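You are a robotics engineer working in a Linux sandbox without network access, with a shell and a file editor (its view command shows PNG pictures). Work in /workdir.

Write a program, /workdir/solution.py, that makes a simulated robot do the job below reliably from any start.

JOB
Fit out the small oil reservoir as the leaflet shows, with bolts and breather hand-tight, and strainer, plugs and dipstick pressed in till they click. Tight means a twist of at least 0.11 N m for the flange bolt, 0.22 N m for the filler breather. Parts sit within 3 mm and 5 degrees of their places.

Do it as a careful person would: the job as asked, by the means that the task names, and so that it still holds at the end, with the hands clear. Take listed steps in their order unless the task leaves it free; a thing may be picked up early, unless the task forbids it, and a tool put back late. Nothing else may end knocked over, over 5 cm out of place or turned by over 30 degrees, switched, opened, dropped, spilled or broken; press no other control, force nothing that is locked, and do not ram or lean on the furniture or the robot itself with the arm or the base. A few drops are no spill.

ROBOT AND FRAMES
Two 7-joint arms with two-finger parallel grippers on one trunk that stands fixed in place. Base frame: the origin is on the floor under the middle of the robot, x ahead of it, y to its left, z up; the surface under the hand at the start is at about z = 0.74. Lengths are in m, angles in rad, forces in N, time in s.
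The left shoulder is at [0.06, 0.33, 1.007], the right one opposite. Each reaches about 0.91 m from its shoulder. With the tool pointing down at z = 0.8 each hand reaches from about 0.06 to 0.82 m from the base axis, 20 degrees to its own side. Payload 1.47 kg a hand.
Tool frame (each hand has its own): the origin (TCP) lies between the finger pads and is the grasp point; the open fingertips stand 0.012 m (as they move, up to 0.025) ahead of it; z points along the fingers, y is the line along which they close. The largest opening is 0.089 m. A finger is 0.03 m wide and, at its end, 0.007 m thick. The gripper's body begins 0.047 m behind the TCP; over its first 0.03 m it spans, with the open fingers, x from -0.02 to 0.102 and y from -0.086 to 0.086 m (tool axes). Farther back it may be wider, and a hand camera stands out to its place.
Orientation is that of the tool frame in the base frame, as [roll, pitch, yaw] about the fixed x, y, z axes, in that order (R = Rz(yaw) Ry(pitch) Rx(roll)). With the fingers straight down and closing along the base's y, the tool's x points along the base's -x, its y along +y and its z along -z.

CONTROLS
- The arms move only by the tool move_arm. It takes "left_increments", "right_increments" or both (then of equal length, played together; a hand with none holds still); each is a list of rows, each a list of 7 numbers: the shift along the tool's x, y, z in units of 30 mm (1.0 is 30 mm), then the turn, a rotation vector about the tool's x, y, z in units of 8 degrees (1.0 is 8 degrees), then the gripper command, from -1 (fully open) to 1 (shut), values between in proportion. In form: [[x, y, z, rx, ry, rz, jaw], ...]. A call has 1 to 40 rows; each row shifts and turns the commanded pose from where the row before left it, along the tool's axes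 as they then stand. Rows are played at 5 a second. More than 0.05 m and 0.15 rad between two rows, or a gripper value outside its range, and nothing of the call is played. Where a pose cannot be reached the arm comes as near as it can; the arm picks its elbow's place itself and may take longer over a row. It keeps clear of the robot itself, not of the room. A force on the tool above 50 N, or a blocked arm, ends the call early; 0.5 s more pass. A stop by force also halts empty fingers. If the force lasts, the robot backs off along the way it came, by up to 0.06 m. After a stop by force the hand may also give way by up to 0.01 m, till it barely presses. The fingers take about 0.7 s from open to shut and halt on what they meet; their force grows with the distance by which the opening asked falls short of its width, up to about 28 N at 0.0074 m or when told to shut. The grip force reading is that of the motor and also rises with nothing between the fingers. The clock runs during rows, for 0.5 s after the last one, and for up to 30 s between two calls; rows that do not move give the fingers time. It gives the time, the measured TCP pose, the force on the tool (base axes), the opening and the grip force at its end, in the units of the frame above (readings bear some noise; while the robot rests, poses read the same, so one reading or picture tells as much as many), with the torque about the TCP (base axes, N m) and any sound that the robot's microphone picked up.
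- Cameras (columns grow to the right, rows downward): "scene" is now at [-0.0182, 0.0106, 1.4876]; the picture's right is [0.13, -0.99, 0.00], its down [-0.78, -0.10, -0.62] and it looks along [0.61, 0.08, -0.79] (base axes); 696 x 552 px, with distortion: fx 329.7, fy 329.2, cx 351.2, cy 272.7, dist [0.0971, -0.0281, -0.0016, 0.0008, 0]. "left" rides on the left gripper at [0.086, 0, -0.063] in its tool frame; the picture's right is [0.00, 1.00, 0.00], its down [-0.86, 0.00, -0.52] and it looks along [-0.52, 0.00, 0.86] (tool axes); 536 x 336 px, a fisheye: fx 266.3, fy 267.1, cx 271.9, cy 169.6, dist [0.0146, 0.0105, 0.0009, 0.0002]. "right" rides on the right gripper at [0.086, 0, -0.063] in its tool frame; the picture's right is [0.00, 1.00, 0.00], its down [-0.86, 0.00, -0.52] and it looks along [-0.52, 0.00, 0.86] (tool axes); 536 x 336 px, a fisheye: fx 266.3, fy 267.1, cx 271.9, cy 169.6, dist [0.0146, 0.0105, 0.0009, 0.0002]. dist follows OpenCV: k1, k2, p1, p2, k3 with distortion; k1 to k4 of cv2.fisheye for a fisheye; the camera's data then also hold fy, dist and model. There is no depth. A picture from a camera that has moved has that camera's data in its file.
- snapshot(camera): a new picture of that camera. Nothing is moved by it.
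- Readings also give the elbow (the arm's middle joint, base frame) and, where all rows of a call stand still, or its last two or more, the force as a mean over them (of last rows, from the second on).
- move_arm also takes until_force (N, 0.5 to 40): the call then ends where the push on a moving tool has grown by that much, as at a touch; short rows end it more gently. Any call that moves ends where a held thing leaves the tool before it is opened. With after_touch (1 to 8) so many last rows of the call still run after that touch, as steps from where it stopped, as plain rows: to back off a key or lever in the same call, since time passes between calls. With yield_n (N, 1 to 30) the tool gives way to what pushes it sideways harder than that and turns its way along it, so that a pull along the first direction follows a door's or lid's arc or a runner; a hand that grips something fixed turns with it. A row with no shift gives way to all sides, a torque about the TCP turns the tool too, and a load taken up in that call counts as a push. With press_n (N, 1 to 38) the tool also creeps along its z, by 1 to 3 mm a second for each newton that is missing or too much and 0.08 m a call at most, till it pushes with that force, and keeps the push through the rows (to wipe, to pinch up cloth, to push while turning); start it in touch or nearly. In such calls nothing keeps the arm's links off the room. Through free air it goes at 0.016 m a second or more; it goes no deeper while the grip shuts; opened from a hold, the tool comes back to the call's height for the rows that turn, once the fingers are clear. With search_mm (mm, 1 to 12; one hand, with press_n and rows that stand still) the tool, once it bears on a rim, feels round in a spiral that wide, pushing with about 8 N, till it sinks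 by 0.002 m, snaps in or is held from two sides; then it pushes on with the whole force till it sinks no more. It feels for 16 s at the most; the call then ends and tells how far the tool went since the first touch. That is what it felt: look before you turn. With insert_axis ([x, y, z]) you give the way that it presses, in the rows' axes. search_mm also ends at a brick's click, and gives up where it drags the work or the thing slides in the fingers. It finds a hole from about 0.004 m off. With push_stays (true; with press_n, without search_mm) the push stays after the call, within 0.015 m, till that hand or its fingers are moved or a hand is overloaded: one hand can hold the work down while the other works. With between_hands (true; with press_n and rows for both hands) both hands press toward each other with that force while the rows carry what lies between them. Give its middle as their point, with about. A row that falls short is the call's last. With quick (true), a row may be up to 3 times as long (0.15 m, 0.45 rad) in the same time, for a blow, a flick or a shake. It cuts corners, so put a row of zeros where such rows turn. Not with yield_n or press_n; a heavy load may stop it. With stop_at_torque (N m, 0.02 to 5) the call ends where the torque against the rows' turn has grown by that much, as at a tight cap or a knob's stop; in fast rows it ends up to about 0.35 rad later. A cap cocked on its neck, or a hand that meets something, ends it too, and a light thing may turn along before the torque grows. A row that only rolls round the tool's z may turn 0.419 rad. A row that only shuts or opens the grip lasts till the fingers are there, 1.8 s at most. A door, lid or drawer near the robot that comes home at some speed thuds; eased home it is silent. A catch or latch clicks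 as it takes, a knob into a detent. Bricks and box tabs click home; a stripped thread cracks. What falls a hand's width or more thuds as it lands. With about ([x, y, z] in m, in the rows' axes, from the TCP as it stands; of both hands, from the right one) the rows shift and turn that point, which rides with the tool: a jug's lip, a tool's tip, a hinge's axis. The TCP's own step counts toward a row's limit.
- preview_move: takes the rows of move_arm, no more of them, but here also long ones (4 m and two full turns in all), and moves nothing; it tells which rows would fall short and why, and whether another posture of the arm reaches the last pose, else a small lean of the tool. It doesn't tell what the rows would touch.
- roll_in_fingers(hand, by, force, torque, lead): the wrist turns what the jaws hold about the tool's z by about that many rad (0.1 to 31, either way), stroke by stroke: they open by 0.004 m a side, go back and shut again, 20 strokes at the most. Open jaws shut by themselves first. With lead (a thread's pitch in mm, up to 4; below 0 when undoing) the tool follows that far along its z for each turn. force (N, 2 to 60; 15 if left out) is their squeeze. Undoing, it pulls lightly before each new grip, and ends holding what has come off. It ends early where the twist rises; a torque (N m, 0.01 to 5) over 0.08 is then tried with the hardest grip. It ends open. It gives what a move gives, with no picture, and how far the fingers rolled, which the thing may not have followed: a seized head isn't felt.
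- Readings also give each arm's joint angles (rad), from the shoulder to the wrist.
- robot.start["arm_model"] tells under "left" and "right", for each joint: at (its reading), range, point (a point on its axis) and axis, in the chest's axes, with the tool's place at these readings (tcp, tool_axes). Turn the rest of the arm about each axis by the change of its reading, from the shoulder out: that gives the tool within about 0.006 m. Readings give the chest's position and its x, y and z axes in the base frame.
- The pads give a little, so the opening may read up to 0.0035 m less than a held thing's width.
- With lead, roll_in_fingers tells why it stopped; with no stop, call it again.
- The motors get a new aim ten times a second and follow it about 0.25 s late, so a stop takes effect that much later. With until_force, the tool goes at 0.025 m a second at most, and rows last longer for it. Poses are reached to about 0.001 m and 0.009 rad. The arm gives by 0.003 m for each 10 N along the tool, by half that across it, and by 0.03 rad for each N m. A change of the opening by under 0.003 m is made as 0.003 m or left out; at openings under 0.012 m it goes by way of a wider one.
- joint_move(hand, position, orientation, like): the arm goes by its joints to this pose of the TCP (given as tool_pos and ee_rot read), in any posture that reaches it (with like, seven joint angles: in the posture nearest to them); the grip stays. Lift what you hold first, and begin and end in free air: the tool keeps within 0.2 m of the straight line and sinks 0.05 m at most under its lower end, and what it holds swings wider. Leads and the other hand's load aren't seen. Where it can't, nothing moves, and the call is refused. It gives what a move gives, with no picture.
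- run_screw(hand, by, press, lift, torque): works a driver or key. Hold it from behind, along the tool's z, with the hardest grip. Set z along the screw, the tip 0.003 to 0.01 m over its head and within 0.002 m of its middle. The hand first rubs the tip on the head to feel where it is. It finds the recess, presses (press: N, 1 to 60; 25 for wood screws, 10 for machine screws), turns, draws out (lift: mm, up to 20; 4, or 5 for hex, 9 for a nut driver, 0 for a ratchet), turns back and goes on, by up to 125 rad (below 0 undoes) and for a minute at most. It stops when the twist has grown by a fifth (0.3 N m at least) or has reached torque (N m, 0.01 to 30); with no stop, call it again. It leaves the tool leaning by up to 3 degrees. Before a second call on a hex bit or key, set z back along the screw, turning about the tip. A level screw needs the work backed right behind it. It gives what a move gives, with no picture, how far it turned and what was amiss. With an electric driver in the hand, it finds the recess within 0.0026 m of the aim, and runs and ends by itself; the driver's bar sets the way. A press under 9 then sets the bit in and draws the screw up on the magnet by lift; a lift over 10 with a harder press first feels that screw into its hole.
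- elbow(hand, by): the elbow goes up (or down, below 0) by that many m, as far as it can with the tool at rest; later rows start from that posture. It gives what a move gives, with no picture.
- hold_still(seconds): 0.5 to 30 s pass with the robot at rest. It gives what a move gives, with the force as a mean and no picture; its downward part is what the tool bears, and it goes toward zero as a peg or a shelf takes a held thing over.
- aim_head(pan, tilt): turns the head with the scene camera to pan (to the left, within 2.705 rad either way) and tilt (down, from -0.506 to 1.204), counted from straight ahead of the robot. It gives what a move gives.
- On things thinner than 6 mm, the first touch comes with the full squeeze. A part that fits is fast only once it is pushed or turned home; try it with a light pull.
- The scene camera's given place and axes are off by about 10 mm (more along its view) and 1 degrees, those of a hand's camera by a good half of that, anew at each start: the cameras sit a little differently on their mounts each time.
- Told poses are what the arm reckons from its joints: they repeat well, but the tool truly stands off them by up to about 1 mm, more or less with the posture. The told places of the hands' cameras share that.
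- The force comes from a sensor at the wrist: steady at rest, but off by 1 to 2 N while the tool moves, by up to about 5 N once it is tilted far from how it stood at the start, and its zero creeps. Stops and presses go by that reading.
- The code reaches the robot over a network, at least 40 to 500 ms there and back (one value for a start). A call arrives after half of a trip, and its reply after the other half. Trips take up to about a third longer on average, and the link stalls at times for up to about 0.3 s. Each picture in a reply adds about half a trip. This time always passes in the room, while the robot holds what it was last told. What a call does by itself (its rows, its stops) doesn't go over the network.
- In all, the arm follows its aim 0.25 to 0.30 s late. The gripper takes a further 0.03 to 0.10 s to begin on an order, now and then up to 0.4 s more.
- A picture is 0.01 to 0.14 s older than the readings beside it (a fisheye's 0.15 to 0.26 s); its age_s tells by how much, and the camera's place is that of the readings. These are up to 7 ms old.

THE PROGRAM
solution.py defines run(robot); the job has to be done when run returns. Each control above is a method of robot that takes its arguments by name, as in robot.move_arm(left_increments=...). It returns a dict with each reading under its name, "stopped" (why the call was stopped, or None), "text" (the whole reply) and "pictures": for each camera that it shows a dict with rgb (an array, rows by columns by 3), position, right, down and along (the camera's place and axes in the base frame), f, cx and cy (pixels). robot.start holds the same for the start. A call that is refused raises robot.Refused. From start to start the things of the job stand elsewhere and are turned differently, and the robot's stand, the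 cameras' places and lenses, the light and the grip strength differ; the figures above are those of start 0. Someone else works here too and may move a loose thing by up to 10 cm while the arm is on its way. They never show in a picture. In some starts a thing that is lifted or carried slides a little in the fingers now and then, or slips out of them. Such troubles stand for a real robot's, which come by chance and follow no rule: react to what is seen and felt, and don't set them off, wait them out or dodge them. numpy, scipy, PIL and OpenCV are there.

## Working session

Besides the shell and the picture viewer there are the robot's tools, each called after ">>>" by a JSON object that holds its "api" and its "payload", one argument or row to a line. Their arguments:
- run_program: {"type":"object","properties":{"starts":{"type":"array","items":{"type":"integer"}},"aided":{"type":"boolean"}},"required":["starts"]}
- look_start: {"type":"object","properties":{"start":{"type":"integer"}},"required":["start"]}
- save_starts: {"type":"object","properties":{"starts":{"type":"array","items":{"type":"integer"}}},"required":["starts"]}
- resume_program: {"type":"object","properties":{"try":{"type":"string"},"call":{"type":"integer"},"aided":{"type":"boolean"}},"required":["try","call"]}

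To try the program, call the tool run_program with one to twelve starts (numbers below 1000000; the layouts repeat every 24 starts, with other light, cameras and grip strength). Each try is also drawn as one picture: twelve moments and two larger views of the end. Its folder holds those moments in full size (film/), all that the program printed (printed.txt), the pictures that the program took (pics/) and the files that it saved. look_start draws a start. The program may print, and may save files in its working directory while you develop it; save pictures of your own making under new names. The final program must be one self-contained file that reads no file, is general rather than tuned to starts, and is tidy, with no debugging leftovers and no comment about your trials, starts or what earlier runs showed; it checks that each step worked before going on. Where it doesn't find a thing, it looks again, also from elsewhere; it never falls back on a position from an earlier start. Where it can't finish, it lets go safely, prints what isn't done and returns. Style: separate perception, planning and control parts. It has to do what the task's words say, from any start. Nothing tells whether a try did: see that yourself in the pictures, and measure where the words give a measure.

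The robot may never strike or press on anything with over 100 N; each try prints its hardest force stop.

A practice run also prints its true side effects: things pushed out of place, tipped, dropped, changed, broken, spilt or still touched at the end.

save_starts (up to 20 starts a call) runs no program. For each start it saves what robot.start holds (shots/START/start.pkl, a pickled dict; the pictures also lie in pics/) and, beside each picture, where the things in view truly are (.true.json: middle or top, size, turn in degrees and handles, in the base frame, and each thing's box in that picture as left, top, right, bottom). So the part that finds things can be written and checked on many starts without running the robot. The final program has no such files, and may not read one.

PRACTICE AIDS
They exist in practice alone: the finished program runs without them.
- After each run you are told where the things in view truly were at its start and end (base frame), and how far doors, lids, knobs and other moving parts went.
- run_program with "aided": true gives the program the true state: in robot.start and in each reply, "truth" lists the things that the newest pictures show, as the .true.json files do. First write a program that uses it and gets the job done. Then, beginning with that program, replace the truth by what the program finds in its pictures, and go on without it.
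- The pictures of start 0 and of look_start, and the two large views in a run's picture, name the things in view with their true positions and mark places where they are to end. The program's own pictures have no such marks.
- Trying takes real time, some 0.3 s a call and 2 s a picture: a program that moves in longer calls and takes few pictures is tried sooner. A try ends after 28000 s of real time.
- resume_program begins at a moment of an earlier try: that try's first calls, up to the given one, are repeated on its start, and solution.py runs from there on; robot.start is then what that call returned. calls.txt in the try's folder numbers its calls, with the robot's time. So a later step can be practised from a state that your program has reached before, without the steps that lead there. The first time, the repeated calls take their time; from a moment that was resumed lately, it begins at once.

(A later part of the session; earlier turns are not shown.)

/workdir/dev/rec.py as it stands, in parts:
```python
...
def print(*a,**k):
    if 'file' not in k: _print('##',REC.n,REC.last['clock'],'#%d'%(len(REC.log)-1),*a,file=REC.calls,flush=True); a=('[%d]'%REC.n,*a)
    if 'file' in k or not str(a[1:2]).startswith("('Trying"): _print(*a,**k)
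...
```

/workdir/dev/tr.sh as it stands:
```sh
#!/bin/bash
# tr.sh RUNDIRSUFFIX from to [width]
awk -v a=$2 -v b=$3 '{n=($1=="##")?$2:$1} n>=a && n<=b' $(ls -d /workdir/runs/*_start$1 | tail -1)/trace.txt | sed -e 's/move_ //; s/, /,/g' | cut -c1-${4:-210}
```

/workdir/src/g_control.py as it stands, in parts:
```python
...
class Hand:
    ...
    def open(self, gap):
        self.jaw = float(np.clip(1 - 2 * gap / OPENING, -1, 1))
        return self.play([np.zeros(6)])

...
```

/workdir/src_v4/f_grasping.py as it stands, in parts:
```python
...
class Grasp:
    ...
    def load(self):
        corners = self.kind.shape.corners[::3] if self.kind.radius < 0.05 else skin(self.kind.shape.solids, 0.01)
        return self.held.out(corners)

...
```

```bash
cd /workdir && grep "^##" runs/026_start145/trace.txt | awk '$2>170 && $2<900' | grep -v stroke | cut -c1-170 | head -60; dev/tr.sh 145 286 300 330
```

```text
## 172 410.8 #34 touch [0.33, -0.46, 0.78]
## 172 410.8 #34 put [0.33, -0.46, 0.78]
## 178 418.5 #35 on seat cover 0.773 0.6 [0.27, -0.85, 0.73] err [0.4, -0.4, 0.2] tilt 0/0
## 185 436.8 #37 measured bolt 0.913 0.415
## 185 436.8 #37 plan bolt right 5.0 2.519 False False shift err [0.6, 0.6, 0.2] tilt 146/146
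## 190 452.4 #38 Trying again: something has moved round the bolt.
## 201 473.6 #40 measured bolt 0.79 0.479
## 201 473.6 #40 plan bolt right 0.0 0.387 False True 0.302 err [0.6, 0.8, -0.4] tilt 0/0
## 213 503.1 #42 gripped [0.2, 0.0, 28.5] 0.0
## 218 512.2 #43 in hand bolt [-0.38, 0.3, 0.97] [0.0, 0.3, -1.2] 0.462 err [0.5, 0.0, -1.1] tilt 0/1
## 218 512.2 #43 seat [0.1, -1.0, 0.0] -0.001 0.0
## 220 516.2 #43 touch [-0.3, 1.0, 4.9]
## 220 516.2 #43 put [-0.3, 1.0, 4.9]
## 226 524.3 #44 on seat bolt 0.953 0.636 [-0.9, -0.2, 3.2] err [-0.6, -0.0, -2.3] tilt 0/0
## 284 683.5 #47 measured bolt 0.834 0.579
## 284 683.5 #47 plan bolt left -5.0 0.93 False True 0.411 err [0.5, 0.1, 0.1] tilt 0/0
## 296 717.0 #49 gripped [-10.4, -0.0, 29.6] -5.0
## 297 719.3 #49 Trying again: the bolt has slipped out of the fingers.
## 414 949.8 #78 measured bolt 0.786 0.501
## 414 949.8 #78 plan bolt right -10.0 3.236 False True 0.477 err [-0.1, 0.7, -0.9] tilt 0/0
## 416 963.4 #78 Trying again: the right arm did not get there: it fell short.
## 533 1197.3 #107 measured bolt 0.909 0.409
## 533 1197.3 #107 plan bolt right 52.0 2.702 True True 1.248 err [0.7, 0.3, -0.1] tilt 146/146
## 542 1224.3 #109 gripped [-12.6, 0.0, 28.0] -162.269
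## 552 1246.2 #111 offered [1.0, 1.7, 3.4] 0.531 err [0.6, 2.4, 1.9] tilt 72/72
## 563 1274.2 #112 in hand bolt [-1.0, 0.6, 4.3] [-0.15, -0.04, 0.85] 0.571 err [-0.1, 1.6, -1.4] tilt 0/1
## 563 1274.2 #112 seat [0.37, 0.75, 0.0] -0.004 -0.008
## 566 1279.8 #112 touch [-0.8, -0.3, 3.4]
## 566 1279.8 #112 put [-0.8, -0.3, 3.4]
## 571 1289.8 #113 on seat bolt 0.955 0.604 [1.0, 0.9, 3.6] err [1.0, 2.0, -1.6] tilt 0/0
## 616 1411.4 #116 measured bolt 0.746 0.374
## 616 1411.4 #116 Trying again: no way to take the bolt was found.
## 735 1656.8 #145 measured bolt 0.826 0.493
## 735 1656.8 #145 plan bolt right -10.0 3.257 False True 0.477 err [0.3, 0.8, -0.7] tilt 0/0
## 744 1684.4 #147 gripped [-3.7, 0.0, 30.6] -10.0
## 746 1688.7 #147 Trying again: the right arm did not get there: it fell short.
## 875 1937.6 #179 measured bolt 0.652 0.333
## 875 1937.6 #179 Trying again: the bolt is not where it was.
286 694.3 r 28  [0.2598,-0.5502,1.1007] [3.138,0.0,-0.841] F [-0.1,1.1,-0.6] T [-0.15,-0.04,0.02] g 0.0888 q [-0.6,-0.6,-0.2,2.2,-0.1,1.6,0.1]  
287 695.6 joint r 0  [0.2602,-0.5498,1.0995] [3.138,0.0,-0.841] F [0.1,1.3,-0.5] T [-0.17,-0.01,0.02] g 0.0888 q [-0.8,-0.6,-0.0,2.2,-0.0,1.5,0.0]  
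288 696.6 l 1  [0.2596,0.55,1.1001] [3.14,-0.004,0.838] F [0.3,-0.4,0.2] T [0.08,0.05,0.01] g 0.0888 q [-0.8,-0.6,-0.0,2.2,-0.0,1.5,0.0]  
289 703.1 l 28  [0.4226,-0.1777,0.9023] [3.138,0.089,-2.386] F [0.4,-0.4,0.3] T [0.08,0.05,0.02] g 0.0888 q [0.5,0.7,0.6,1.4,-0.5,1.2,-1.1]  
290 707.5 l 18 {'until_force': 6} [0.4229,-0.1779,0.831] [-3.138,0.084,-2.384] F [0.6,-0.4,0.5] T [0.07,0.08,0.02] g 0.0888 q [0.5,0.8,0.6,1.5,-0.6,1.1,-1.1]  
291 snapshot left #48 
292 709.5 l 1  [0.4229,-0.1784,0.8308] [-3.138,0.084,-2.391] F [0.3,-0.7,0.6] T [0.12,0.03,0.02] g 0.0372 q [0.5,0.8,0.6,1.5,-0.6,1.1,-1.1]  PART bolt [0.432,-0.169,0.752] [-6.4,1.0,79.6] tilt 0
293 714.3 l 20 {'until_force': 4} [0.4235,-0.1777,0.7802] [-3.138,0.084,-2.391] F [0.2,-0.5,0.4] T [0.09,0.03,0.01] g 0.0372 q [0.5,0.8,0.6,1.5,-0.6,1.0,-1.1]  PART bolt [0.432,-0.169,0.752] [-9.7,0.7,29.1] tilt 0
294 715.5 l 2  [0.4233,-0.1779,0.7815] [3.138,0.089,-2.383] F [0.3,-0.5,0.3] T [0.07,0.03,0.03] g 0.0372 q [0.5,0.9,0.6,1.5,-0.6,1.0,-1.1]  PART bolt [0.432,-0.169,0.752] [-9.8,0.4,30.5] tilt 0
295 717.0 l 1  [0.4234,-0.178,0.7815] [3.138,0.089,-2.383] F [0.4,-0.6,0.3] T [0.09,0.05,0.02] g 0.0173 q [0.5,0.9,0.6,1.5,-0.6,1.0,-1.1]  PART bolt [0.433,-0.169,0.752] [-10.5,-0.2,30.6] tilt 0
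296 snapshot left #49 gripped
## 296 717.0 #49 gripped [-10.4,-0.0,29.6] -5.0
297 719.3 l 7  [0.4228,-0.178,0.8216] [-3.141,0.089,-2.382] F [0.4,-0.6,0.2] T [0.1,0.06,0.02] g 0.0 q [0.5,0.8,0.6,1.5,-0.6,1.1,-1.1] {'stopped': 'stopped in row 7 (left hand): the held thing left the tool; the comman'} PART bolt [0.457,-0.173,0.751] [-21.9,-19.9,72.8] tilt 102
## 297 719.3 #49 Trying again: the bolt has slipped out of the fingers.
298 720.5 l 1  [0.4229,-0.178,0.8214] [-3.141,0.089,-2.382] F [0.4,-0.4,0.2] T [0.08,0.06,0.01] g 0.0108 q [0.5,0.8,0.6,1.5,-0.6,1.1,-1.1]  PART bolt [0.457,-0.173,0.751] [-21.8,-19.8,72.6] tilt 102
299 722.8 l 7  [0.4231,-0.178,0.8721] [-3.141,0.089,-2.382] F [0.5,-0.4,0.1] T [0.08,0.06,0.01] g 0.0108 q [0.5,0.7,0.6,1.4,-0.5,1.2,-1.1]  PART bolt [0.457,-0.173,0.751] [-17.1,-19.6,123.1] tilt 102
300 724.4 l 3  [0.4228,-0.178,0.9166] [-3.141,0.089,-2.382] F [0.4,-0.5,0.3] T [0.08,0.06,0.01] g 0.0108 q [0.5,0.7,0.7,1.4,-0.5,1.3,-1.1]  PART bolt [0.457,-0.173,0.751] [-13.4,-19.8,167.5] tilt 102
```

```bash
cd /workdir && grep "^##" runs/026_start147/trace.txt | awk '$2>470 && $2<760' | cut -c1-170 | head -20; dev/tr.sh 147 480 490 330
```

```text
## 472 1101.9 #72 on seat screen 0.959 0.686 [-0.8, 1.0, 0.6] err [-0.1, 0.0, 0.2] tilt 0/0
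## 478 1110.7 #74 measured breather 0.901 0.486
## 478 1110.7 #74 plan breather right 30.0 1.971 False True 0.54 err [-1.4, 0.2, -1.6] tilt 0/0
## 485 1139.1 #76 gripped [-0.3, -0.0, 27.4] 30.0
## 488 1144.5 #76 Trying again: the breather has slipped out of the fingers.
## 540 1250.7 #89 measured breather 0.668 0.273
## 540 1250.7 #89 Trying again: the breather is not where it was.
## 647 1456.9 #116 Trying again: no breather is in sight.
## 666 1510.8 #121 measured breather 0.657 0.398
## 666 1510.8 #121 plan breather right 45.0 2.452 False False shift err [-1.6, 0.4, -0.1] tilt 93/94
## 675 1538.9 #123 gripped [4.2, -1.4, 10.1] -51.074
## 690 1575.5 #125 measured breather 0.745 0.292
## 690 1575.5 #125 Trying again: the breather is not where it was.
## 743 1689.7 #138 measured breather 0.737 0.222
## 743 1689.7 #138 Trying again: the breather is not where it was.
480 1130.9 r 7  [0.8682,-0.2019,0.8353] [-3.135,-0.522,0.567] F [1.8,1.2,0.2] T [-0.18,0.28,-0.02] g 0.0887 q [-0.0,1.2,0.4,0.7,-0.2,0.8,-0.5]  
481 snapshot right #75 
482 1132.4 r 1  [0.8681,-0.2018,0.8353] [-3.135,-0.522,0.567] F [1.8,1.1,0.3] T [-0.16,0.28,-0.01] g 0.0661 q [-0.0,1.2,0.4,0.7,-0.2,0.8,-0.5]  
483 1137.4 r 21 {'until_force': 4} [0.8684,-0.2018,0.7848] [3.141,-0.522,0.562] F [1.6,1.3,0.4] T [-0.19,0.25,-0.03] g 0.0661 q [-0.0,1.3,0.4,0.7,-0.2,0.7,-0.5]  
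484 1139.1 r 1  [0.8685,-0.2019,0.785] [-3.14,-0.522,0.561] F [1.8,1.3,0.3] T [-0.17,0.26,-0.04] g 0.0464 q [-0.0,1.3,0.4,0.7,-0.2,0.7,-0.5]  PART breather [0.88,-0.195,0.763] [0.7,0.3,25.8] tilt 0
485 snapshot right #76 gripped
## 485 1139.1 #76 gripped [-0.3,-0.0,27.4] 30.0
486 1141.5 r 7  [0.8682,-0.2017,0.8247] [3.141,-0.522,0.561] F [1.6,1.0,-1.4] T [-0.15,0.25,-0.01] g 0.0464 q [-0.0,1.2,0.4,0.7,-0.1,0.7,-0.5]  PART breather [0.88,-0.195,0.803] [0.9,0.6,25.6] tilt 0
487 1142.7 r 2  [0.8682,-0.2021,0.8299] [3.141,-0.522,0.561] F [1.3,1.0,-1.4] T [-0.15,0.22,-0.02] g 0.0464 q [-0.0,1.2,0.4,0.8,-0.1,0.7,-0.5]  PART breather [0.88,-0.195,0.808] [1.0,0.3,25.8] tilt 0
488 1144.5 r 16  [0.7938,-0.1508,0.8931] [3.14,-0.523,0.684] F [1.3,1.2,0.0] T [-0.17,0.22,-0.01] g 0.0 q [-0.1,0.8,0.5,1.3,-0.1,0.6,-0.5] {'stopped': 'stopped in row 6 (right hand): the held thing left the tool; the comma'} PART breather [0.93,-0.286,0.764] [-47.0,190.7,122.2] tilt 94
## 488 1144.5 #76 Trying again: the breather has slipped out of the fingers.
489 1145.6 r 1  [0.7939,-0.1504,0.8928] [3.14,-0.525,0.688] F [1.3,1.1,0.3] T [-0.15,0.22,-0.01] g 0.0107 q [-0.1,0.8,0.5,1.3,-0.1,0.6,-0.5]  PART breather [0.931,-0.286,0.764] [-47.4,191.6,121.7] tilt 94
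490 1147.8 r 7  [0.794,-0.1508,0.9435] [3.138,-0.525,0.686] F [1.5,1.1,0.2] T [-0.17,0.24,-0.01] g 0.0107 q [-0.1,0.8,0.5,1.3,-0.1,0.7,-0.5]  PART breather [0.931,-0.286,0.764] [-72.3,190.8,166.2] tilt 94
```

```bash
cd /workdir && cat > dev/t40.py <<'EOF'
# first-seen truth of the things for runs of the same layout
import sys,glob,pickle,numpy as np
for lay in map(int,sys.argv[1:]):
  for r in sorted(glob.glob('runs/0[12]*_start*')):
    s=int(r.split('start')[1])
    if s%24!=lay: continue
    try: L=pickle.load(open(r+'/log.pkl','rb'))
    except Exception: continue
    T={}
    for d in L[:18]:
        for t in d.get('truth') or []:
            n=t['name']
            k=(n,tuple(np.round(t['centre'][:2],2))) if 'bolt' in n and 'holder' not in n else n
            T.setdefault(k,t)
    if T: print(r[5:],' '.join('%s(%.3f,%.3f,%d)'%(t['name'].split()[-1][:4],*t['centre'][:2],t.get('tilt',0)) for k,t in sorted(T.items(),key=lambda x:str(x[0])) if any(w in t['name'] for w in('bolt','breather','dipst'))))
EOF
python3 dev/t40.py 1 12 9
```

```text
014_start1 bolt(0.409,0.116,0) bolt(0.432,-0.169,0) bolt(0.622,-0.308,146) bolt(0.692,-0.126,0) hold(0.528,-0.354,0) dips(0.661,-0.305,0) stan(0.661,-0.305,0) brea(0.426,-0.522,0)
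021_start121 bolt(0.409,0.116,0) bolt(0.432,-0.169,0) bolt(0.622,-0.308,146) bolt(0.692,-0.126,0) hold(0.528,-0.354,0) dips(0.661,-0.306,0) stan(0.661,-0.306,0) brea(0.426,-0.522,0)
026_start145 bolt(0.409,0.116,0) bolt(0.432,-0.169,0) bolt(0.622,-0.308,146) bolt(0.692,-0.126,0) hold(0.528,-0.354,0) dips(0.661,-0.306,0) stan(0.661,-0.306,0) brea(0.426,-0.522,0)
025_start132 bolt(0.514,-0.431,0) bolt(0.561,-0.292,0) bolt(0.580,-0.220,0) bolt(0.676,-0.029,0) hold(0.450,-0.255,0) dips(0.583,-0.128,0) stan(0.583,-0.128,0) brea(0.556,-0.358,0)
016_start105 bolt(0.310,-0.149,0) bolt(0.318,-0.247,0) bolt(0.401,-0.295,0) bolt(0.626,0.147,0) hold(0.400,-0.155,0) dips(0.509,-0.078,0) stan(0.509,-0.078,0) brea(0.665,-0.139,0)
021_start129 bolt(0.310,-0.149,0) bolt(0.318,-0.247,0) bolt(0.401,-0.295,0) bolt(0.626,0.147,0) hold(0.400,-0.155,0) dips(0.509,-0.078,0) stan(0.509,-0.078,0) brea(0.665,-0.139,0)
026_start153 bolt(0.310,-0.149,0) bolt(0.318,-0.247,0) bolt(0.401,-0.295,0) bolt(0.626,0.147,0) hold(0.400,-0.155,0) dips(0.509,-0.078,0) stan(0.509,-0.078,0) brea(0.665,-0.139,0)
```

```bash
cd /workdir && grep "^##" runs/026_start154/trace.txt | awk '$2>360 && $2<420' | grep -v stroke| cut -c1-170 | head; dev/tr.sh 154 408 415 330; echo; grep "^##" runs/026_start153/trace.txt | awk '$2>70 && $2<240' | cut -c1-170 | head -12;  dev/tr.sh 153 89 92 330; dev/tr.sh 153 116 150 300
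```

```text
## 380 967.2 #58 measured bolt 0.099 0.056
## 380 967.2 #58 Trying again: the bolt is not where it was.
## 399 1018.4 #63 measured bolt 0.927 0.444
## 399 1018.4 #63 plan bolt left 0.0 0.523 True True 1.05 err [0.5, -0.5, -0.3] tilt 180/180
## 411 1052.6 #65 gripped [-0.2, 0.0, 26.9] 180.0
## 413 1058.2 #65 Trying again: the bolt has slipped out of the fingers.
408 1049.7 l 21 {'until_force': 4} [0.4103,-0.2358,0.7788] [-3.138,0.0,-1.361] F [-0.1,0.2,0.8] T [-0.02,-0.02,0.05] g 0.0301 q [0.6,1.0,0.7,1.2,-0.6,1.1,-0.0]  PART bolt [0.409,-0.235,0.752] [-1.1,1.2,26.8] tilt 180
409 1051.0 l 2  [0.4093,-0.2357,0.779] [-3.138,0.0,-1.361] F [-0.2,0.0,0.9] T [0.02,-0.03,0.04] g 0.0301 q [0.6,1.0,0.7,1.2,-0.6,1.1,-0.0]  PART bolt [0.409,-0.235,0.752] [-0.7,0.2,27.0] tilt 180
410 1052.6 l 1  [0.4094,-0.2357,0.779] [-3.138,0.0,-1.361] F [-0.1,0.0,0.8] T [0.02,-0.03,0.04] g 0.0083 q [0.6,1.0,0.7,1.2,-0.6,1.1,-0.0]  PART bolt [0.409,-0.235,0.752] [-0.8,0.3,27.0] tilt 180
411 snapshot left #65 gripped
## 411 1052.6 #65 gripped [-0.2,0.0,26.9] 180.0
412 1055.5 l 7  [0.4098,-0.2349,0.8187] [3.136,0.0,-1.361] F [-0.1,-0.1,0.5] T [0.02,-0.04,0.03] g 0.0083 q [0.6,1.0,0.7,1.2,-0.6,1.2,-0.1]  PART bolt [0.41,-0.234,0.792] [-0.8,-0.5,26.7] tilt 179
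413 1058.2 l 32  [0.4131,-0.1297,0.8883] [3.138,0.459,-0.534] F [-0.1,0.2,0.8] T [-0.01,-0.08,0.04] g 0.0 q [0.6,1.0,0.6,0.9,-0.2,1.8,0.5] {'stopped': 'stopped in row 10 (left hand): the held thing left the tool; the comma','heard': 'thud'} PART bolt [0.569,-0.007,0.882] [67.1,-184.9,-26.8] tilt 0
## 413 1058.2 #65 Trying again: the bolt has slipped out of the fingers.
414 1059.6 l 1  [0.4132,-0.1294,0.8882] [3.138,0.461,-0.538] F [-0.1,0.0,0.7] T [-0.02,-0.07,0.04] g 0.0109 q [0.6,1.0,0.6,0.9,-0.2,1.8,0.5] {'heard': 'thud'} PART bolt [0.569,-0.007,0.882] [66.4,-184.8,-26.7] tilt 0
415 1062.0 l 7  [0.4131,-0.1296,0.9386] [3.138,0.461,-0.538] F [0.0,-0.2,0.7] T [0.02,-0.05,0.03] g 0.0109 q [0.6,1.0,0.6,0.7,-0.2,1.9,0.5]  PART bolt [0.569,-0.007,0.882] [88.8,-185.2,18.4] tilt 0

## 78 196.5 #18 measured strainer 0.851 0.458
## 78 196.5 #18 plan strainer left 0.0 0.211 True True 0.443 err [-0.2, 0.4, -0.4] tilt 91/90
## 88 224.7 #20 gripped [-3.1, 0.0, 22.6] -90.834
## 91 231.7 #20 Trying again: the strainer has slipped out of the fingers.
## 111 277.6 #25 measured strainer 0.886 0.261
## 111 277.6 #25 plan strainer left 0.0 2.339 True True 0.443 err [7.4, 1.8, 2.7] tilt 82/90
## 120 303.6 #27 gripped [1.3, 0.0, 22.7] 82.141
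## 130 321.2 #29 offered [0.4, 0.4, -2.4] 0.346 err [2.1, -4.2, 3.6] tilt 68/105
## 131 326.2 #29 Trying again: the fingers met something at the handover.
89 227.2 l 7  [0.4634,0.6037,0.8232] [-3.141,0.004,1.173] F [-0.4,0.1,-1.2] T [-0.01,-0.06,0.01] g 0.04 q [-0.6,0.3,0.0,2.2,-0.0,0.7,0.6]  PART strainer [0.462,0.6,0.801] [-3.9,0.2,22.2] tilt 90
90 228.4 l 2  [0.4629,0.6035,0.826] [-3.14,0.004,1.173] F [-0.2,0.2,-1.1] T [-0.02,-0.04,0.01] g 0.04 q [-0.6,0.3,0.0,2.2,-0.0,0.7,0.6]  PART strainer [0.462,0.6,0.804] [-3.5,0.6,22.0] tilt 90
91 231.7 l 23  [0.3884,0.2836,0.9209] [-3.14,0.48,1.494] F [0.5,0.6,0.7] T [-0.03,0.05,-0.01] g 0.0 q [-0.4,-0.3,0.2,2.6,0.6,1.1,1.0] {'stopped': 'stopped in row 14 (left hand): the held thing left the tool; the comma','heard': 'thud'} PART strainer [0.386,0.321,0.765] [104.9,-5.1,121.2] tilt 90
## 91 231.7 #20 Trying again: the strainer has slipped out of the fingers.
92 232.8 l 1  [0.3876,0.2835,0.9205] [-3.14,0.482,1.494] F [0.1,0.5,0.2] T [-0.05,0.02,0.0] g 0.0108 q [-0.4,-0.3,0.2,2.6,0.6,1.1,1.0]  PART strainer [0.386,0.321,0.765] [105.1,-4.3,120.5] tilt 90
116 299.4 l 21 {'until_force': 4} [0.3921,0.3231,0.789] [-3.138,-0.004,0.005] F [-0.2,-0.2,0.2] T [0.04,-0.04,0.02] g 0.0616 q [-0.6,-0.1,0.7,2.7,0.1,0.5,-0.1]  
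117 300.6 l 2  [0.3922,0.3224,0.7902] [3.137,-0.003,0.005] F [-0.3,-0.3,0.1] T [0.06,-0.05,0.02] g 0.0616 q [-0.6,-0.1,0.7,2.7,0.2,0.5,-0.1]  
118 301.7 l 2  [0.3915,0.3221,0.7901] [-3.138,0.005,0.005] F [-0.3,0.0,0.1] T [0.0,-0.06,0.01] g 0.0616 q [-0.6,-0.1,0.7,2.7,0.1,0.5,-0.1]  
119 303.6 l 1  [0.392,0.3221,0.7903] [-3.138,0.004,0.01] F [-1.6,0.2,4.4] T [0.06,-0.09,0.02] g 0.0387 q [-0.6,-0.1,0.7,2.7,0.1,0.5,-0.1]  PART strainer [0.386,0.322,0.765] [-5.9,0.1,25.3] tilt 90
120 snapshot left #27 gripped
## 120 303.6 #27 gripped [1.3,0.0,22.7] 82.141
121 306.1 l 7  [0.3914,0.3225,0.8292] [3.136,0.002,0.01] F [-0.1,0.1,-1.3] T [0.0,-0.03,0.01] g 0.0387 q [-0.6,-0.3,0.7,2.7,0.3,0.7,-0.2]  PART strainer [0.386,0.322,0.804] [-5.4,0.3,25.2] tilt 90
122 307.2 l 2  [0.3908,0.3223,0.8334] [-3.138,0.002,0.011] F [-0.3,-0.1,-1.1] T [0.03,-0.06,0.01] g 0.0387 q [-0.6,-0.3,0.7,2.7,0.3,0.7,-0.2]  PART strainer [0.385,0.322,0.808] [-5.8,0.3,25.4] tilt 90
123 311.3 l 17  [0.3298,0.0285,0.9484] [3.138,-0.26,-1.22] F [0.0,0.2,-1.1] T [0.0,-0.01,0.01] g 0.0376 q [0.1,-0.5,0.7,2.5,0.6,0.8,-0.8]  PART strainer [0.33,0.027,0.92] [-5.9,0.2,27.8] tilt 105
124 312.7 r 1  [0.2599,-0.5498,1.1001] [3.138,0.002,-0.836] F [-0.4,-0.2,0.7] T [0.02,-0.06,0.0] g 0.0416 q [-0.8,-0.6,-0.0,2.2,-0.0,1.5,0.0]  PART strainer [0.33,0.027,0.92] [-380.6,-439.4,179.3] tilt 105
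125 316.4 r 15  [0.3842,-0.1218,0.8984] [3.138,1.168,-1.224] F [-3.0,2.5,1.6] T [-0.3,-0.24,-0.31] g 0.0416 q [-0.4,0.2,0.4,2.4,1.0,1.4,0.6]  PART strainer [0.33,0.027,0.92] [-81.9,-0.1,137.2] tilt 105
126 317.7 r 3 {'until_force': 6} [0.3849,-0.1213,0.8947] [-3.135,1.176,-1.217] F [-2.8,2.7,1.9] T [-0.35,-0.23,-0.27] g 0.0416 q [-0.4,0.2,0.4,2.4,1.0,1.4,0.6]  PART strainer [0.33,0.027,0.92] [-84.2,1.0,136.2] tilt 105
127 319.9 l 7  [0.3382,0.0061,0.8616] [-3.136,-0.264,-1.222] F [0.0,0.0,-1.0] T [0.03,0.0,0.02] g 0.0376 q [-0.0,-0.2,0.9,2.6,0.5,0.5,-0.7]  PART strainer [0.339,0.004,0.833] [-5.3,0.1,28.2] tilt 105
128 321.2 r 3  [0.3689,-0.0785,0.8748] [3.138,1.17,-1.222] F [-3.0,2.5,1.5] T [-0.29,-0.22,-0.3] g 0.0416 q [-0.4,0.2,0.6,2.4,1.1,1.2,0.6]  PART strainer [0.339,0.004,0.834] [3.3,-0.4,96.7] tilt 105
129 snapshot right #28 
130 snapshot left #29 
## 130 321.2 #29 offered [0.4,0.4,-2.4] 0.346 err [2.1,-4.2,3.6] tilt 68/105
131 326.2 r 18 {'until_force': 4} [0.3586,-0.0471,0.8583] [-3.137,1.181,-1.222] F [-3.2,2.0,1.5] T [-0.28,-0.22,-0.31] g 0.0416 q [-0.4,0.3,0.6,2.5,1.2,1.2,0.5] {'stopped': 'stopped in row 17 (right hand): the force on the tool changed by as mu'} PART strainer [0.339,0.006,0.832] [2.8,0.6,62.3] tilt
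## 131 326.2 #29 Trying again: the fingers met something at the handover.
132 327.3 r 1  [0.3586,-0.0472,0.8583] [-3.137,1.181,-1.222] F [-2.8,2.3,1.7] T [-0.29,-0.21,-0.3] g 0.0528 q [-0.4,0.3,0.6,2.5,1.2,1.1,0.5]  PART strainer [0.339,0.006,0.833] [1.9,0.5,62.1] tilt 105
133 329.4 r 7  [0.3737,-0.0912,0.8776] [-3.134,1.181,-1.221] F [-2.6,2.6,1.4] T [-0.28,-0.19,-0.26] g 0.0528 q [-0.4,0.2,0.5,2.4,1.1,1.3,0.6]  PART strainer [0.338,0.006,0.833] [1.9,1.1,112.7] tilt 105
134 331.4 r 6  [0.3745,-0.0913,0.9675] [3.127,1.185,-1.241] F [-2.7,2.3,1.5] T [-0.27,-0.2,-0.28] g 0.0528 q [-0.5,-0.0,0.5,2.4,1.1,1.5,0.7]  PART strainer [0.338,0.006,0.833] [85.5,0.9,146.9] tilt 105
135 335.1 r 15  [0.26,-0.5505,1.0989] [-3.14,-0.002,-0.838] F [-0.5,-0.2,0.8] T [0.03,-0.08,0.0] g 0.0528 q [-0.8,-0.6,-0.0,2.2,-0.0,1.5,0.0]  PART strainer [0.338,0.006,0.833] [-362.0,-429.8,265.9] tilt 105
136 336.1 joint r 0  [0.2599,-0.5505,1.0999] [-3.141,-0.002,-0.838] F [-0.6,-0.2,0.6] T [0.03,-0.09,0.01] g 0.0528 q [-0.8,-0.6,-0.0,2.2,-0.0,1.5,0.0]  PART strainer [0.338,0.006,0.833] [-361.9,-430.2,266.4] tilt 105
137 340.7 l 25  [0.3959,0.5009,0.8497] [3.138,-0.042,0.499] F [0.0,-0.3,0.1] T [0.04,-0.01,0.01] g 0.0 q [-0.9,-0.2,0.4,2.6,0.1,0.7,-0.1] {'stopped': 'stopped in row 20 (left hand): the held thing left the tool; the comma'} PART strainer [0.365,0.647,0.761] [39.0,-143.4,89.9] tilt 90
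138 341.8 l 1  [0.396,0.5011,0.8496] [3.138,-0.042,0.501] F [-0.2,0.0,0.3] T [0.01,-0.04,0.02] g 0.0108 q [-0.9,-0.2,0.4,2.6,0.1,0.7,-0.1]  PART strainer [0.35,0.76,0.745] [79.5,-249.6,107.1] tilt 89
139 344.0 l 7  [0.3957,0.5009,0.9001] [3.138,-0.042,0.501] F [-0.2,0.0,0.0] T [0.01,-0.04,0.01] g 0.0108 q [-0.9,-0.3,0.4,2.5,0.1,0.8,-0.1]  PART strainer [0.35,0.76,0.745] [77.8,-249.8,157.6] tilt 89
140 345.1 l 2  [0.3956,0.5007,0.9167] [-3.137,-0.045,0.501] F [-0.3,-0.1,0.0] T [0.02,-0.05,0.01] g 0.0108 q [-0.9,-0.3,0.4,2.5,0.1,0.9,-0.1]  PART strainer [0.35,0.76,0.745] [76.7,-248.5,176.5] tilt 89
141 347.6 l 9  [0.2608,0.5508,1.1002] [-3.142,0.0,0.838] F [-0.1,0.0,0.0] T [0.01,-0.03,0.01] g 0.0108 q [-1.0,-0.6,0.1,2.2,0.1,1.6,-0.1]  PART strainer [0.35,0.76,0.745] [215.2,-73.8,355.2] tilt 89
142 348.9 joint l 0  [0.2594,0.5498,1.0996] [-3.142,0.002,0.838] F [-0.2,0.1,0.1] T [0.0,-0.04,0.02] g 0.0108 q [-0.8,-0.6,-0.0,2.2,-0.0,1.5,0.0]  PART strainer [0.35,0.76,0.745] [217.6,-73.4,354.1] tilt 89
143 350.4 l 1  [0.2593,0.5498,1.0997] [-3.142,0.002,0.838] F [-0.1,0.1,0.2] T [0.0,-0.03,0.02] g 0.0889 q [-0.8,-0.6,-0.0,2.2,-0.0,1.5,0.0]  
144 353.0 l 9  [0.416,0.5109,0.972] [-3.14,-0.263,0.468] F [0.0,-0.4,-0.1] T [0.06,-0.01,0.04] g 0.0889 q [-0.6,-0.4,0.1,2.5,0.1,0.8,-0.1]  
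145 354.3 l 3 {'until_force': 6} [0.4159,0.5109,0.9645] [-3.14,-0.263,0.468] F [0.0,-0.4,-0.1] T [0.07,-0.01,0.04] g 0.0889 q [-0.6,-0.4,0.1,2.5,0.1,0.8,-0.1]  
146 snapshot left #30 
147 359.8 l 22  [0.3251,0.5192,0.9528] [3.142,-0.002,2.915] F [-0.2,-0.1,0.1] T [0.02,-0.03,0.01] g 0.0889 q [-1.1,-0.5,0.5,2.5,0.3,1.1,2.1]  
148 snapshot left #31 
149 368.1 l 36  [0.3944,0.4276,0.9533] [-3.138,0.0,-1.62] F [-0.3,0.0,-0.1] T [0.0,-0.05,0.01] g 0.0889 q [-0.2,-0.4,-0.1,2.5,-0.0,1.1,-1.9]  
150 snapshot left #32 
```

```bash
cd /workdir && cat dev/show.py; OMP_NUM_THREADS=1 python3 dev/show.py 147 88 89 120 121 124 125 137 138
```

```text
# show.py START i j k ... : pictures with the believed things drawn in
exec(open('/workdir/dev/lib.py').read())
run=sorted(glob.glob(f'/workdir/runs/*_start{sys.argv[1]}'))[-1]; L=pickle.load(open(run+'/log.pkl','rb')); ims=[]
for i in map(int,sys.argv[2:]):
    d=L[i]; v=mkview(d,d.get('mount',np.zeros(6)))
    im=cv2.resize(v.rgb,None,fx=1.6,fy=1.6,interpolation=cv2.INTER_CUBIC)
    for n,at,ax,known in d.get('things',[]):
        if np.linalg.norm(at-v.camera.at)<.4:
            for u in trace(v,KN[n].shape,Frame(at,ax)).pixels[::2]: cv2.circle(im,tuple(np.round((u+.5)*1.6-.5).astype(int)),0,(0,255,0) if known else (255,0,0),-1)
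    cv2.putText(im,str(i),(5,20),0,.7,(255,255,0),2); ims.append(im)
    print(i,d['cam'],[(n,np.round(at,3).tolist(),round(Frame(at,ax).tilt/DEG),k) for n,at,ax,k in d.get('things',[]) if n=='bolt' and at[2]<.8],[(t['centre'],t.get('tilt')) for t in d['truth'] or [] if 'flange bolt' in t['name'] and t['centre'][2]<.8])
if len(ims)%2: ims.append(ims[0]*0)
cv2.imwrite('/workdir/tmp/a.png',np.vstack([np.hstack(ims[i:i+2]) for i in range(0,len(ims),2)])[...,::-1])
88 right [] []
89 right [] []
120 right [] []
121 right [] []
124 right [] []
125 right [] []
137 right [] []
138 right [] []
```

View /workdir/tmp/a.png

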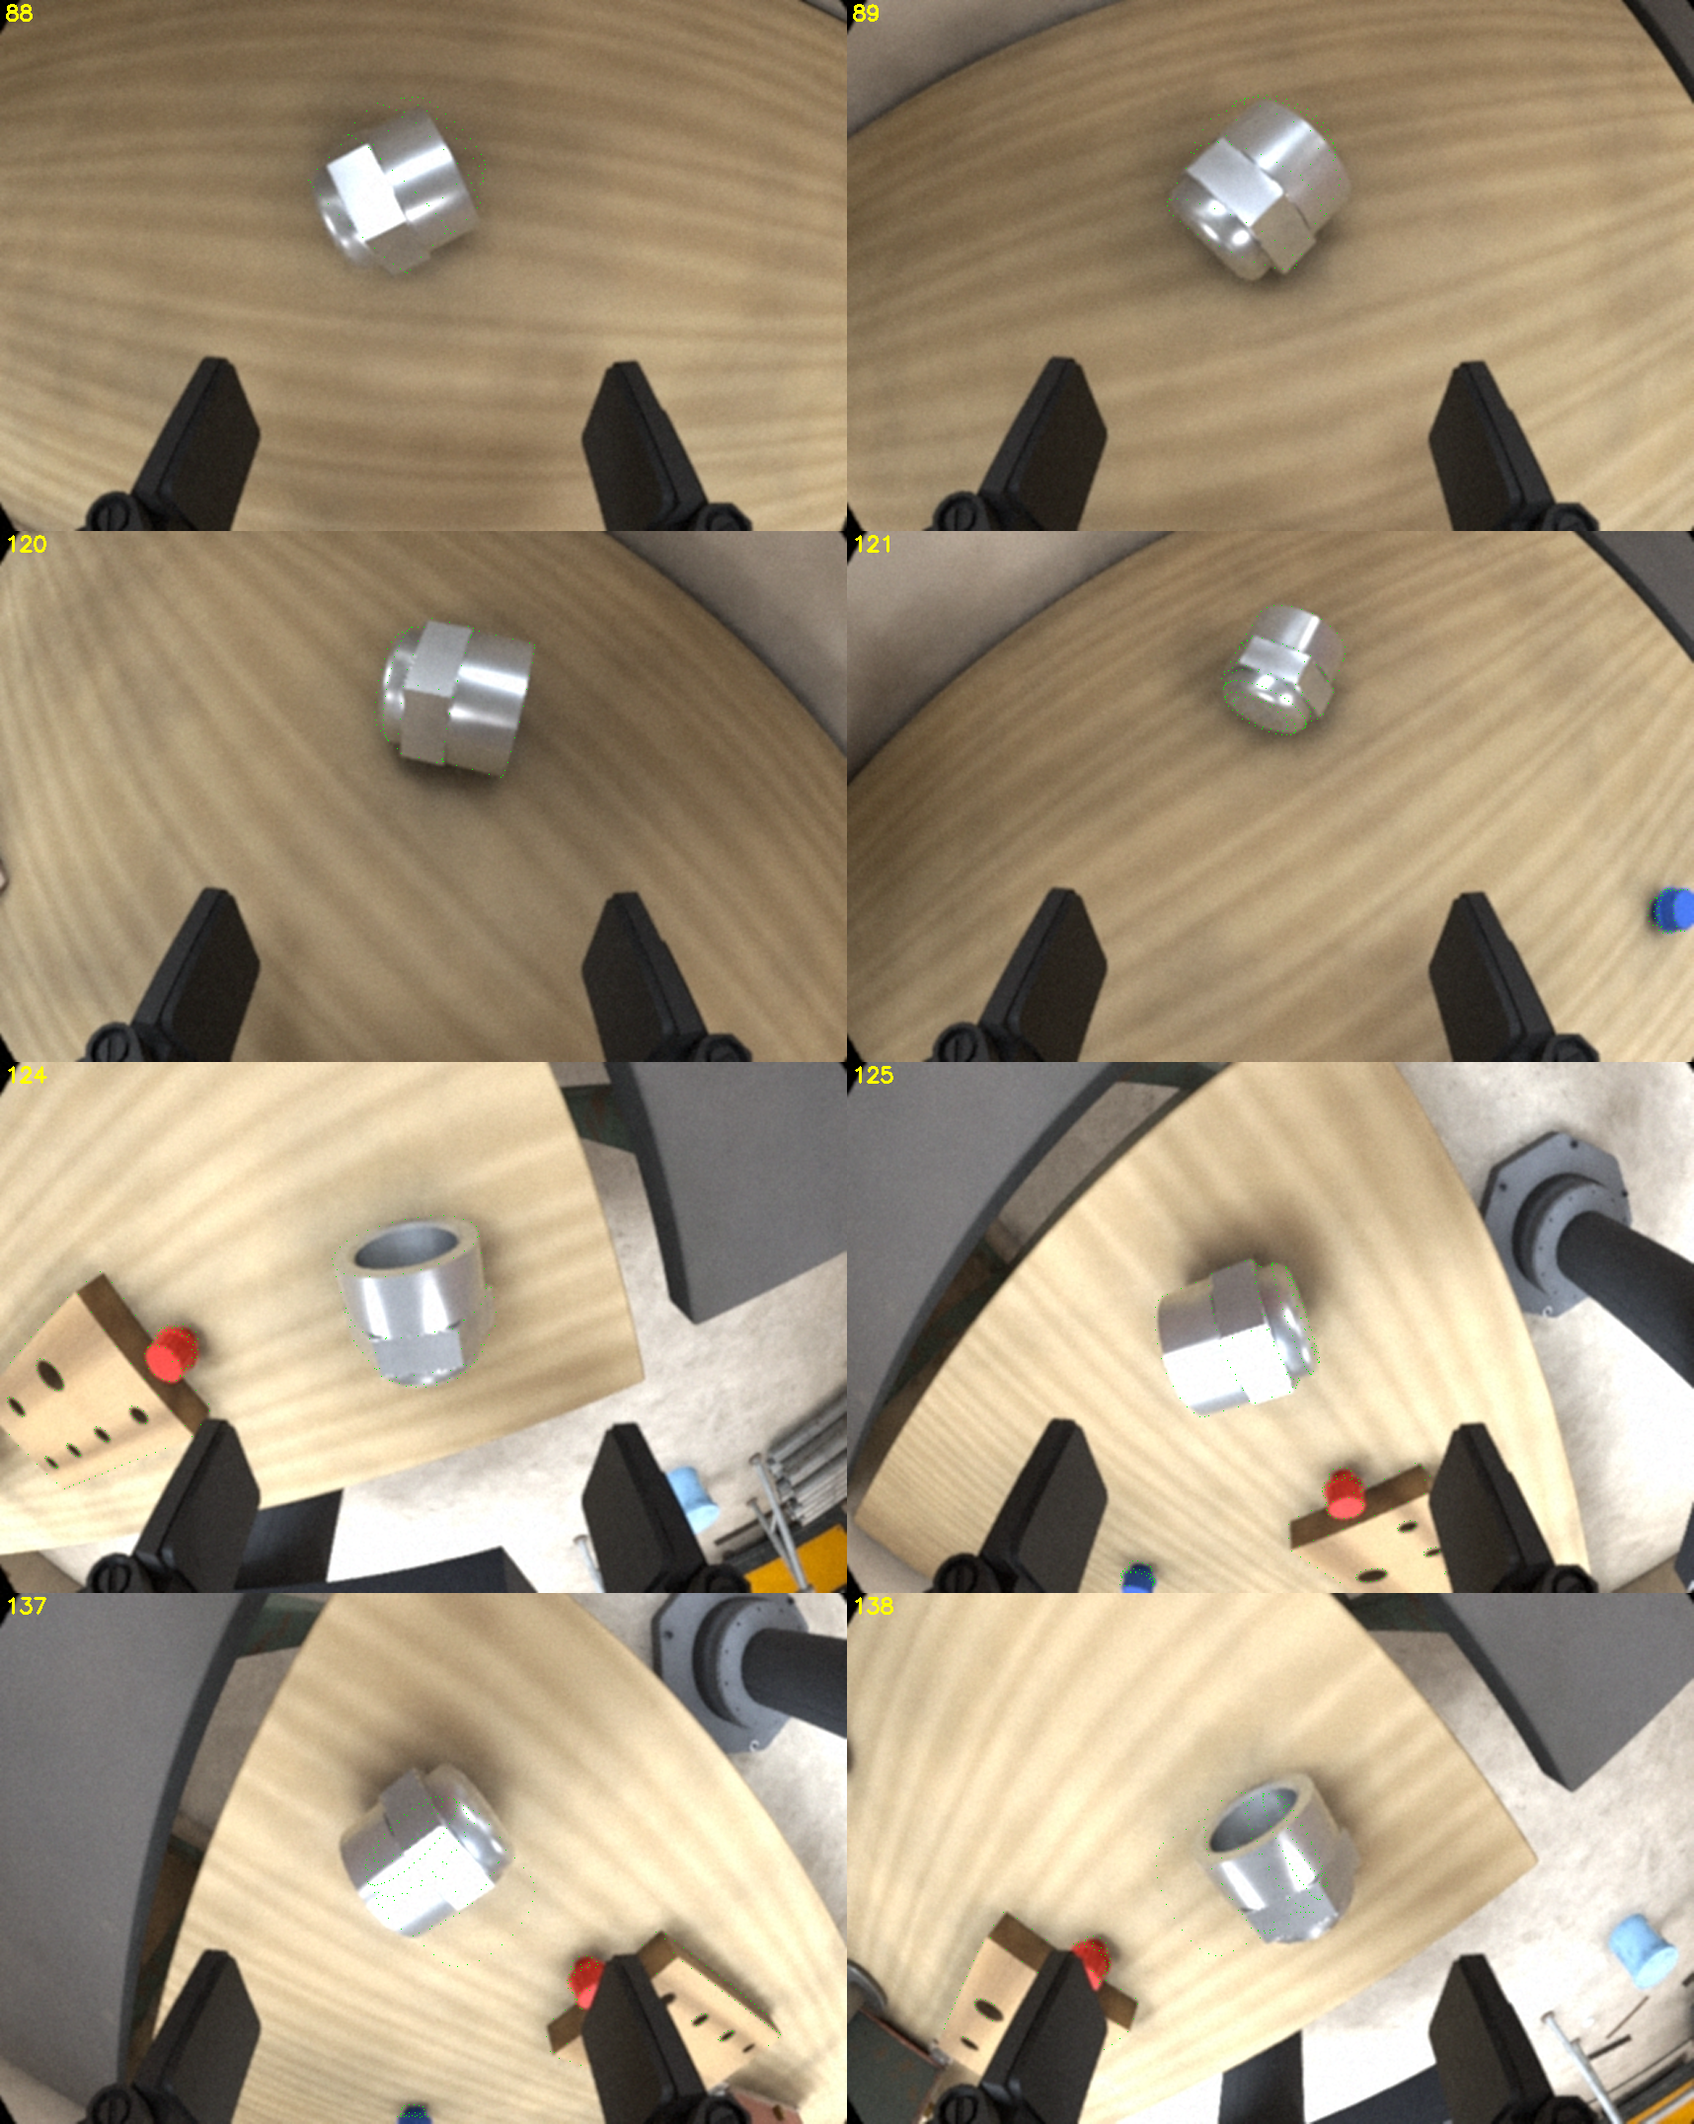

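```bash
cd /workdir && OMP_NUM_THREADS=1 python3 dev/show.py 153 24 25 26 28 >/dev/null; cp tmp/a.png tmp/b.png;  OMP_NUM_THREADS=1 python3 dev/show.py 155 99 100 >/dev/null; python3 -c "
import cv2,numpy as np
cv2.imwrite('tmp/a.png',np.vstack([cv2.imread('tmp/b.png'),cv2.imread('tmp/a.png')]))"; grep "^##" runs/026_start155/trace.txt | awk '$2>755 && $2<1000' | cut -c1-170 | head -12
```

```text
## 760 1526.6 #93 measured dipstick 0.976 0.626
## 760 1526.6 #93 plan dipstick right 20.0 0.385 False True 0.374 err [0.0, -0.1, 0.4] tilt 0/0
## 768 1548.5 #95 gripped [-17.7, -0.1, 65.2] 20.0
## 771 1554.2 #95 Trying again: the dipstick has slipped out of the fingers.
## 790 1597.5 #100 measured dipstick 0.948 0.463
## 790 1597.5 #100 Trying again: no way to take the dipstick was found.
## 810 1646.7 #105 measured dipstick 0.964 0.506
## 810 1646.7 #105 Trying again: no way to take the dipstick was found.
## 830 1696.1 #110 measured dipstick 0.963 0.516
## 830 1696.1 #110 Trying again: no way to take the dipstick was found.
## 915 1870.8 #131 measured dipstick 0.119 0.186
## 915 1870.8 #131 Trying again: the dipstick is not where it was.
```

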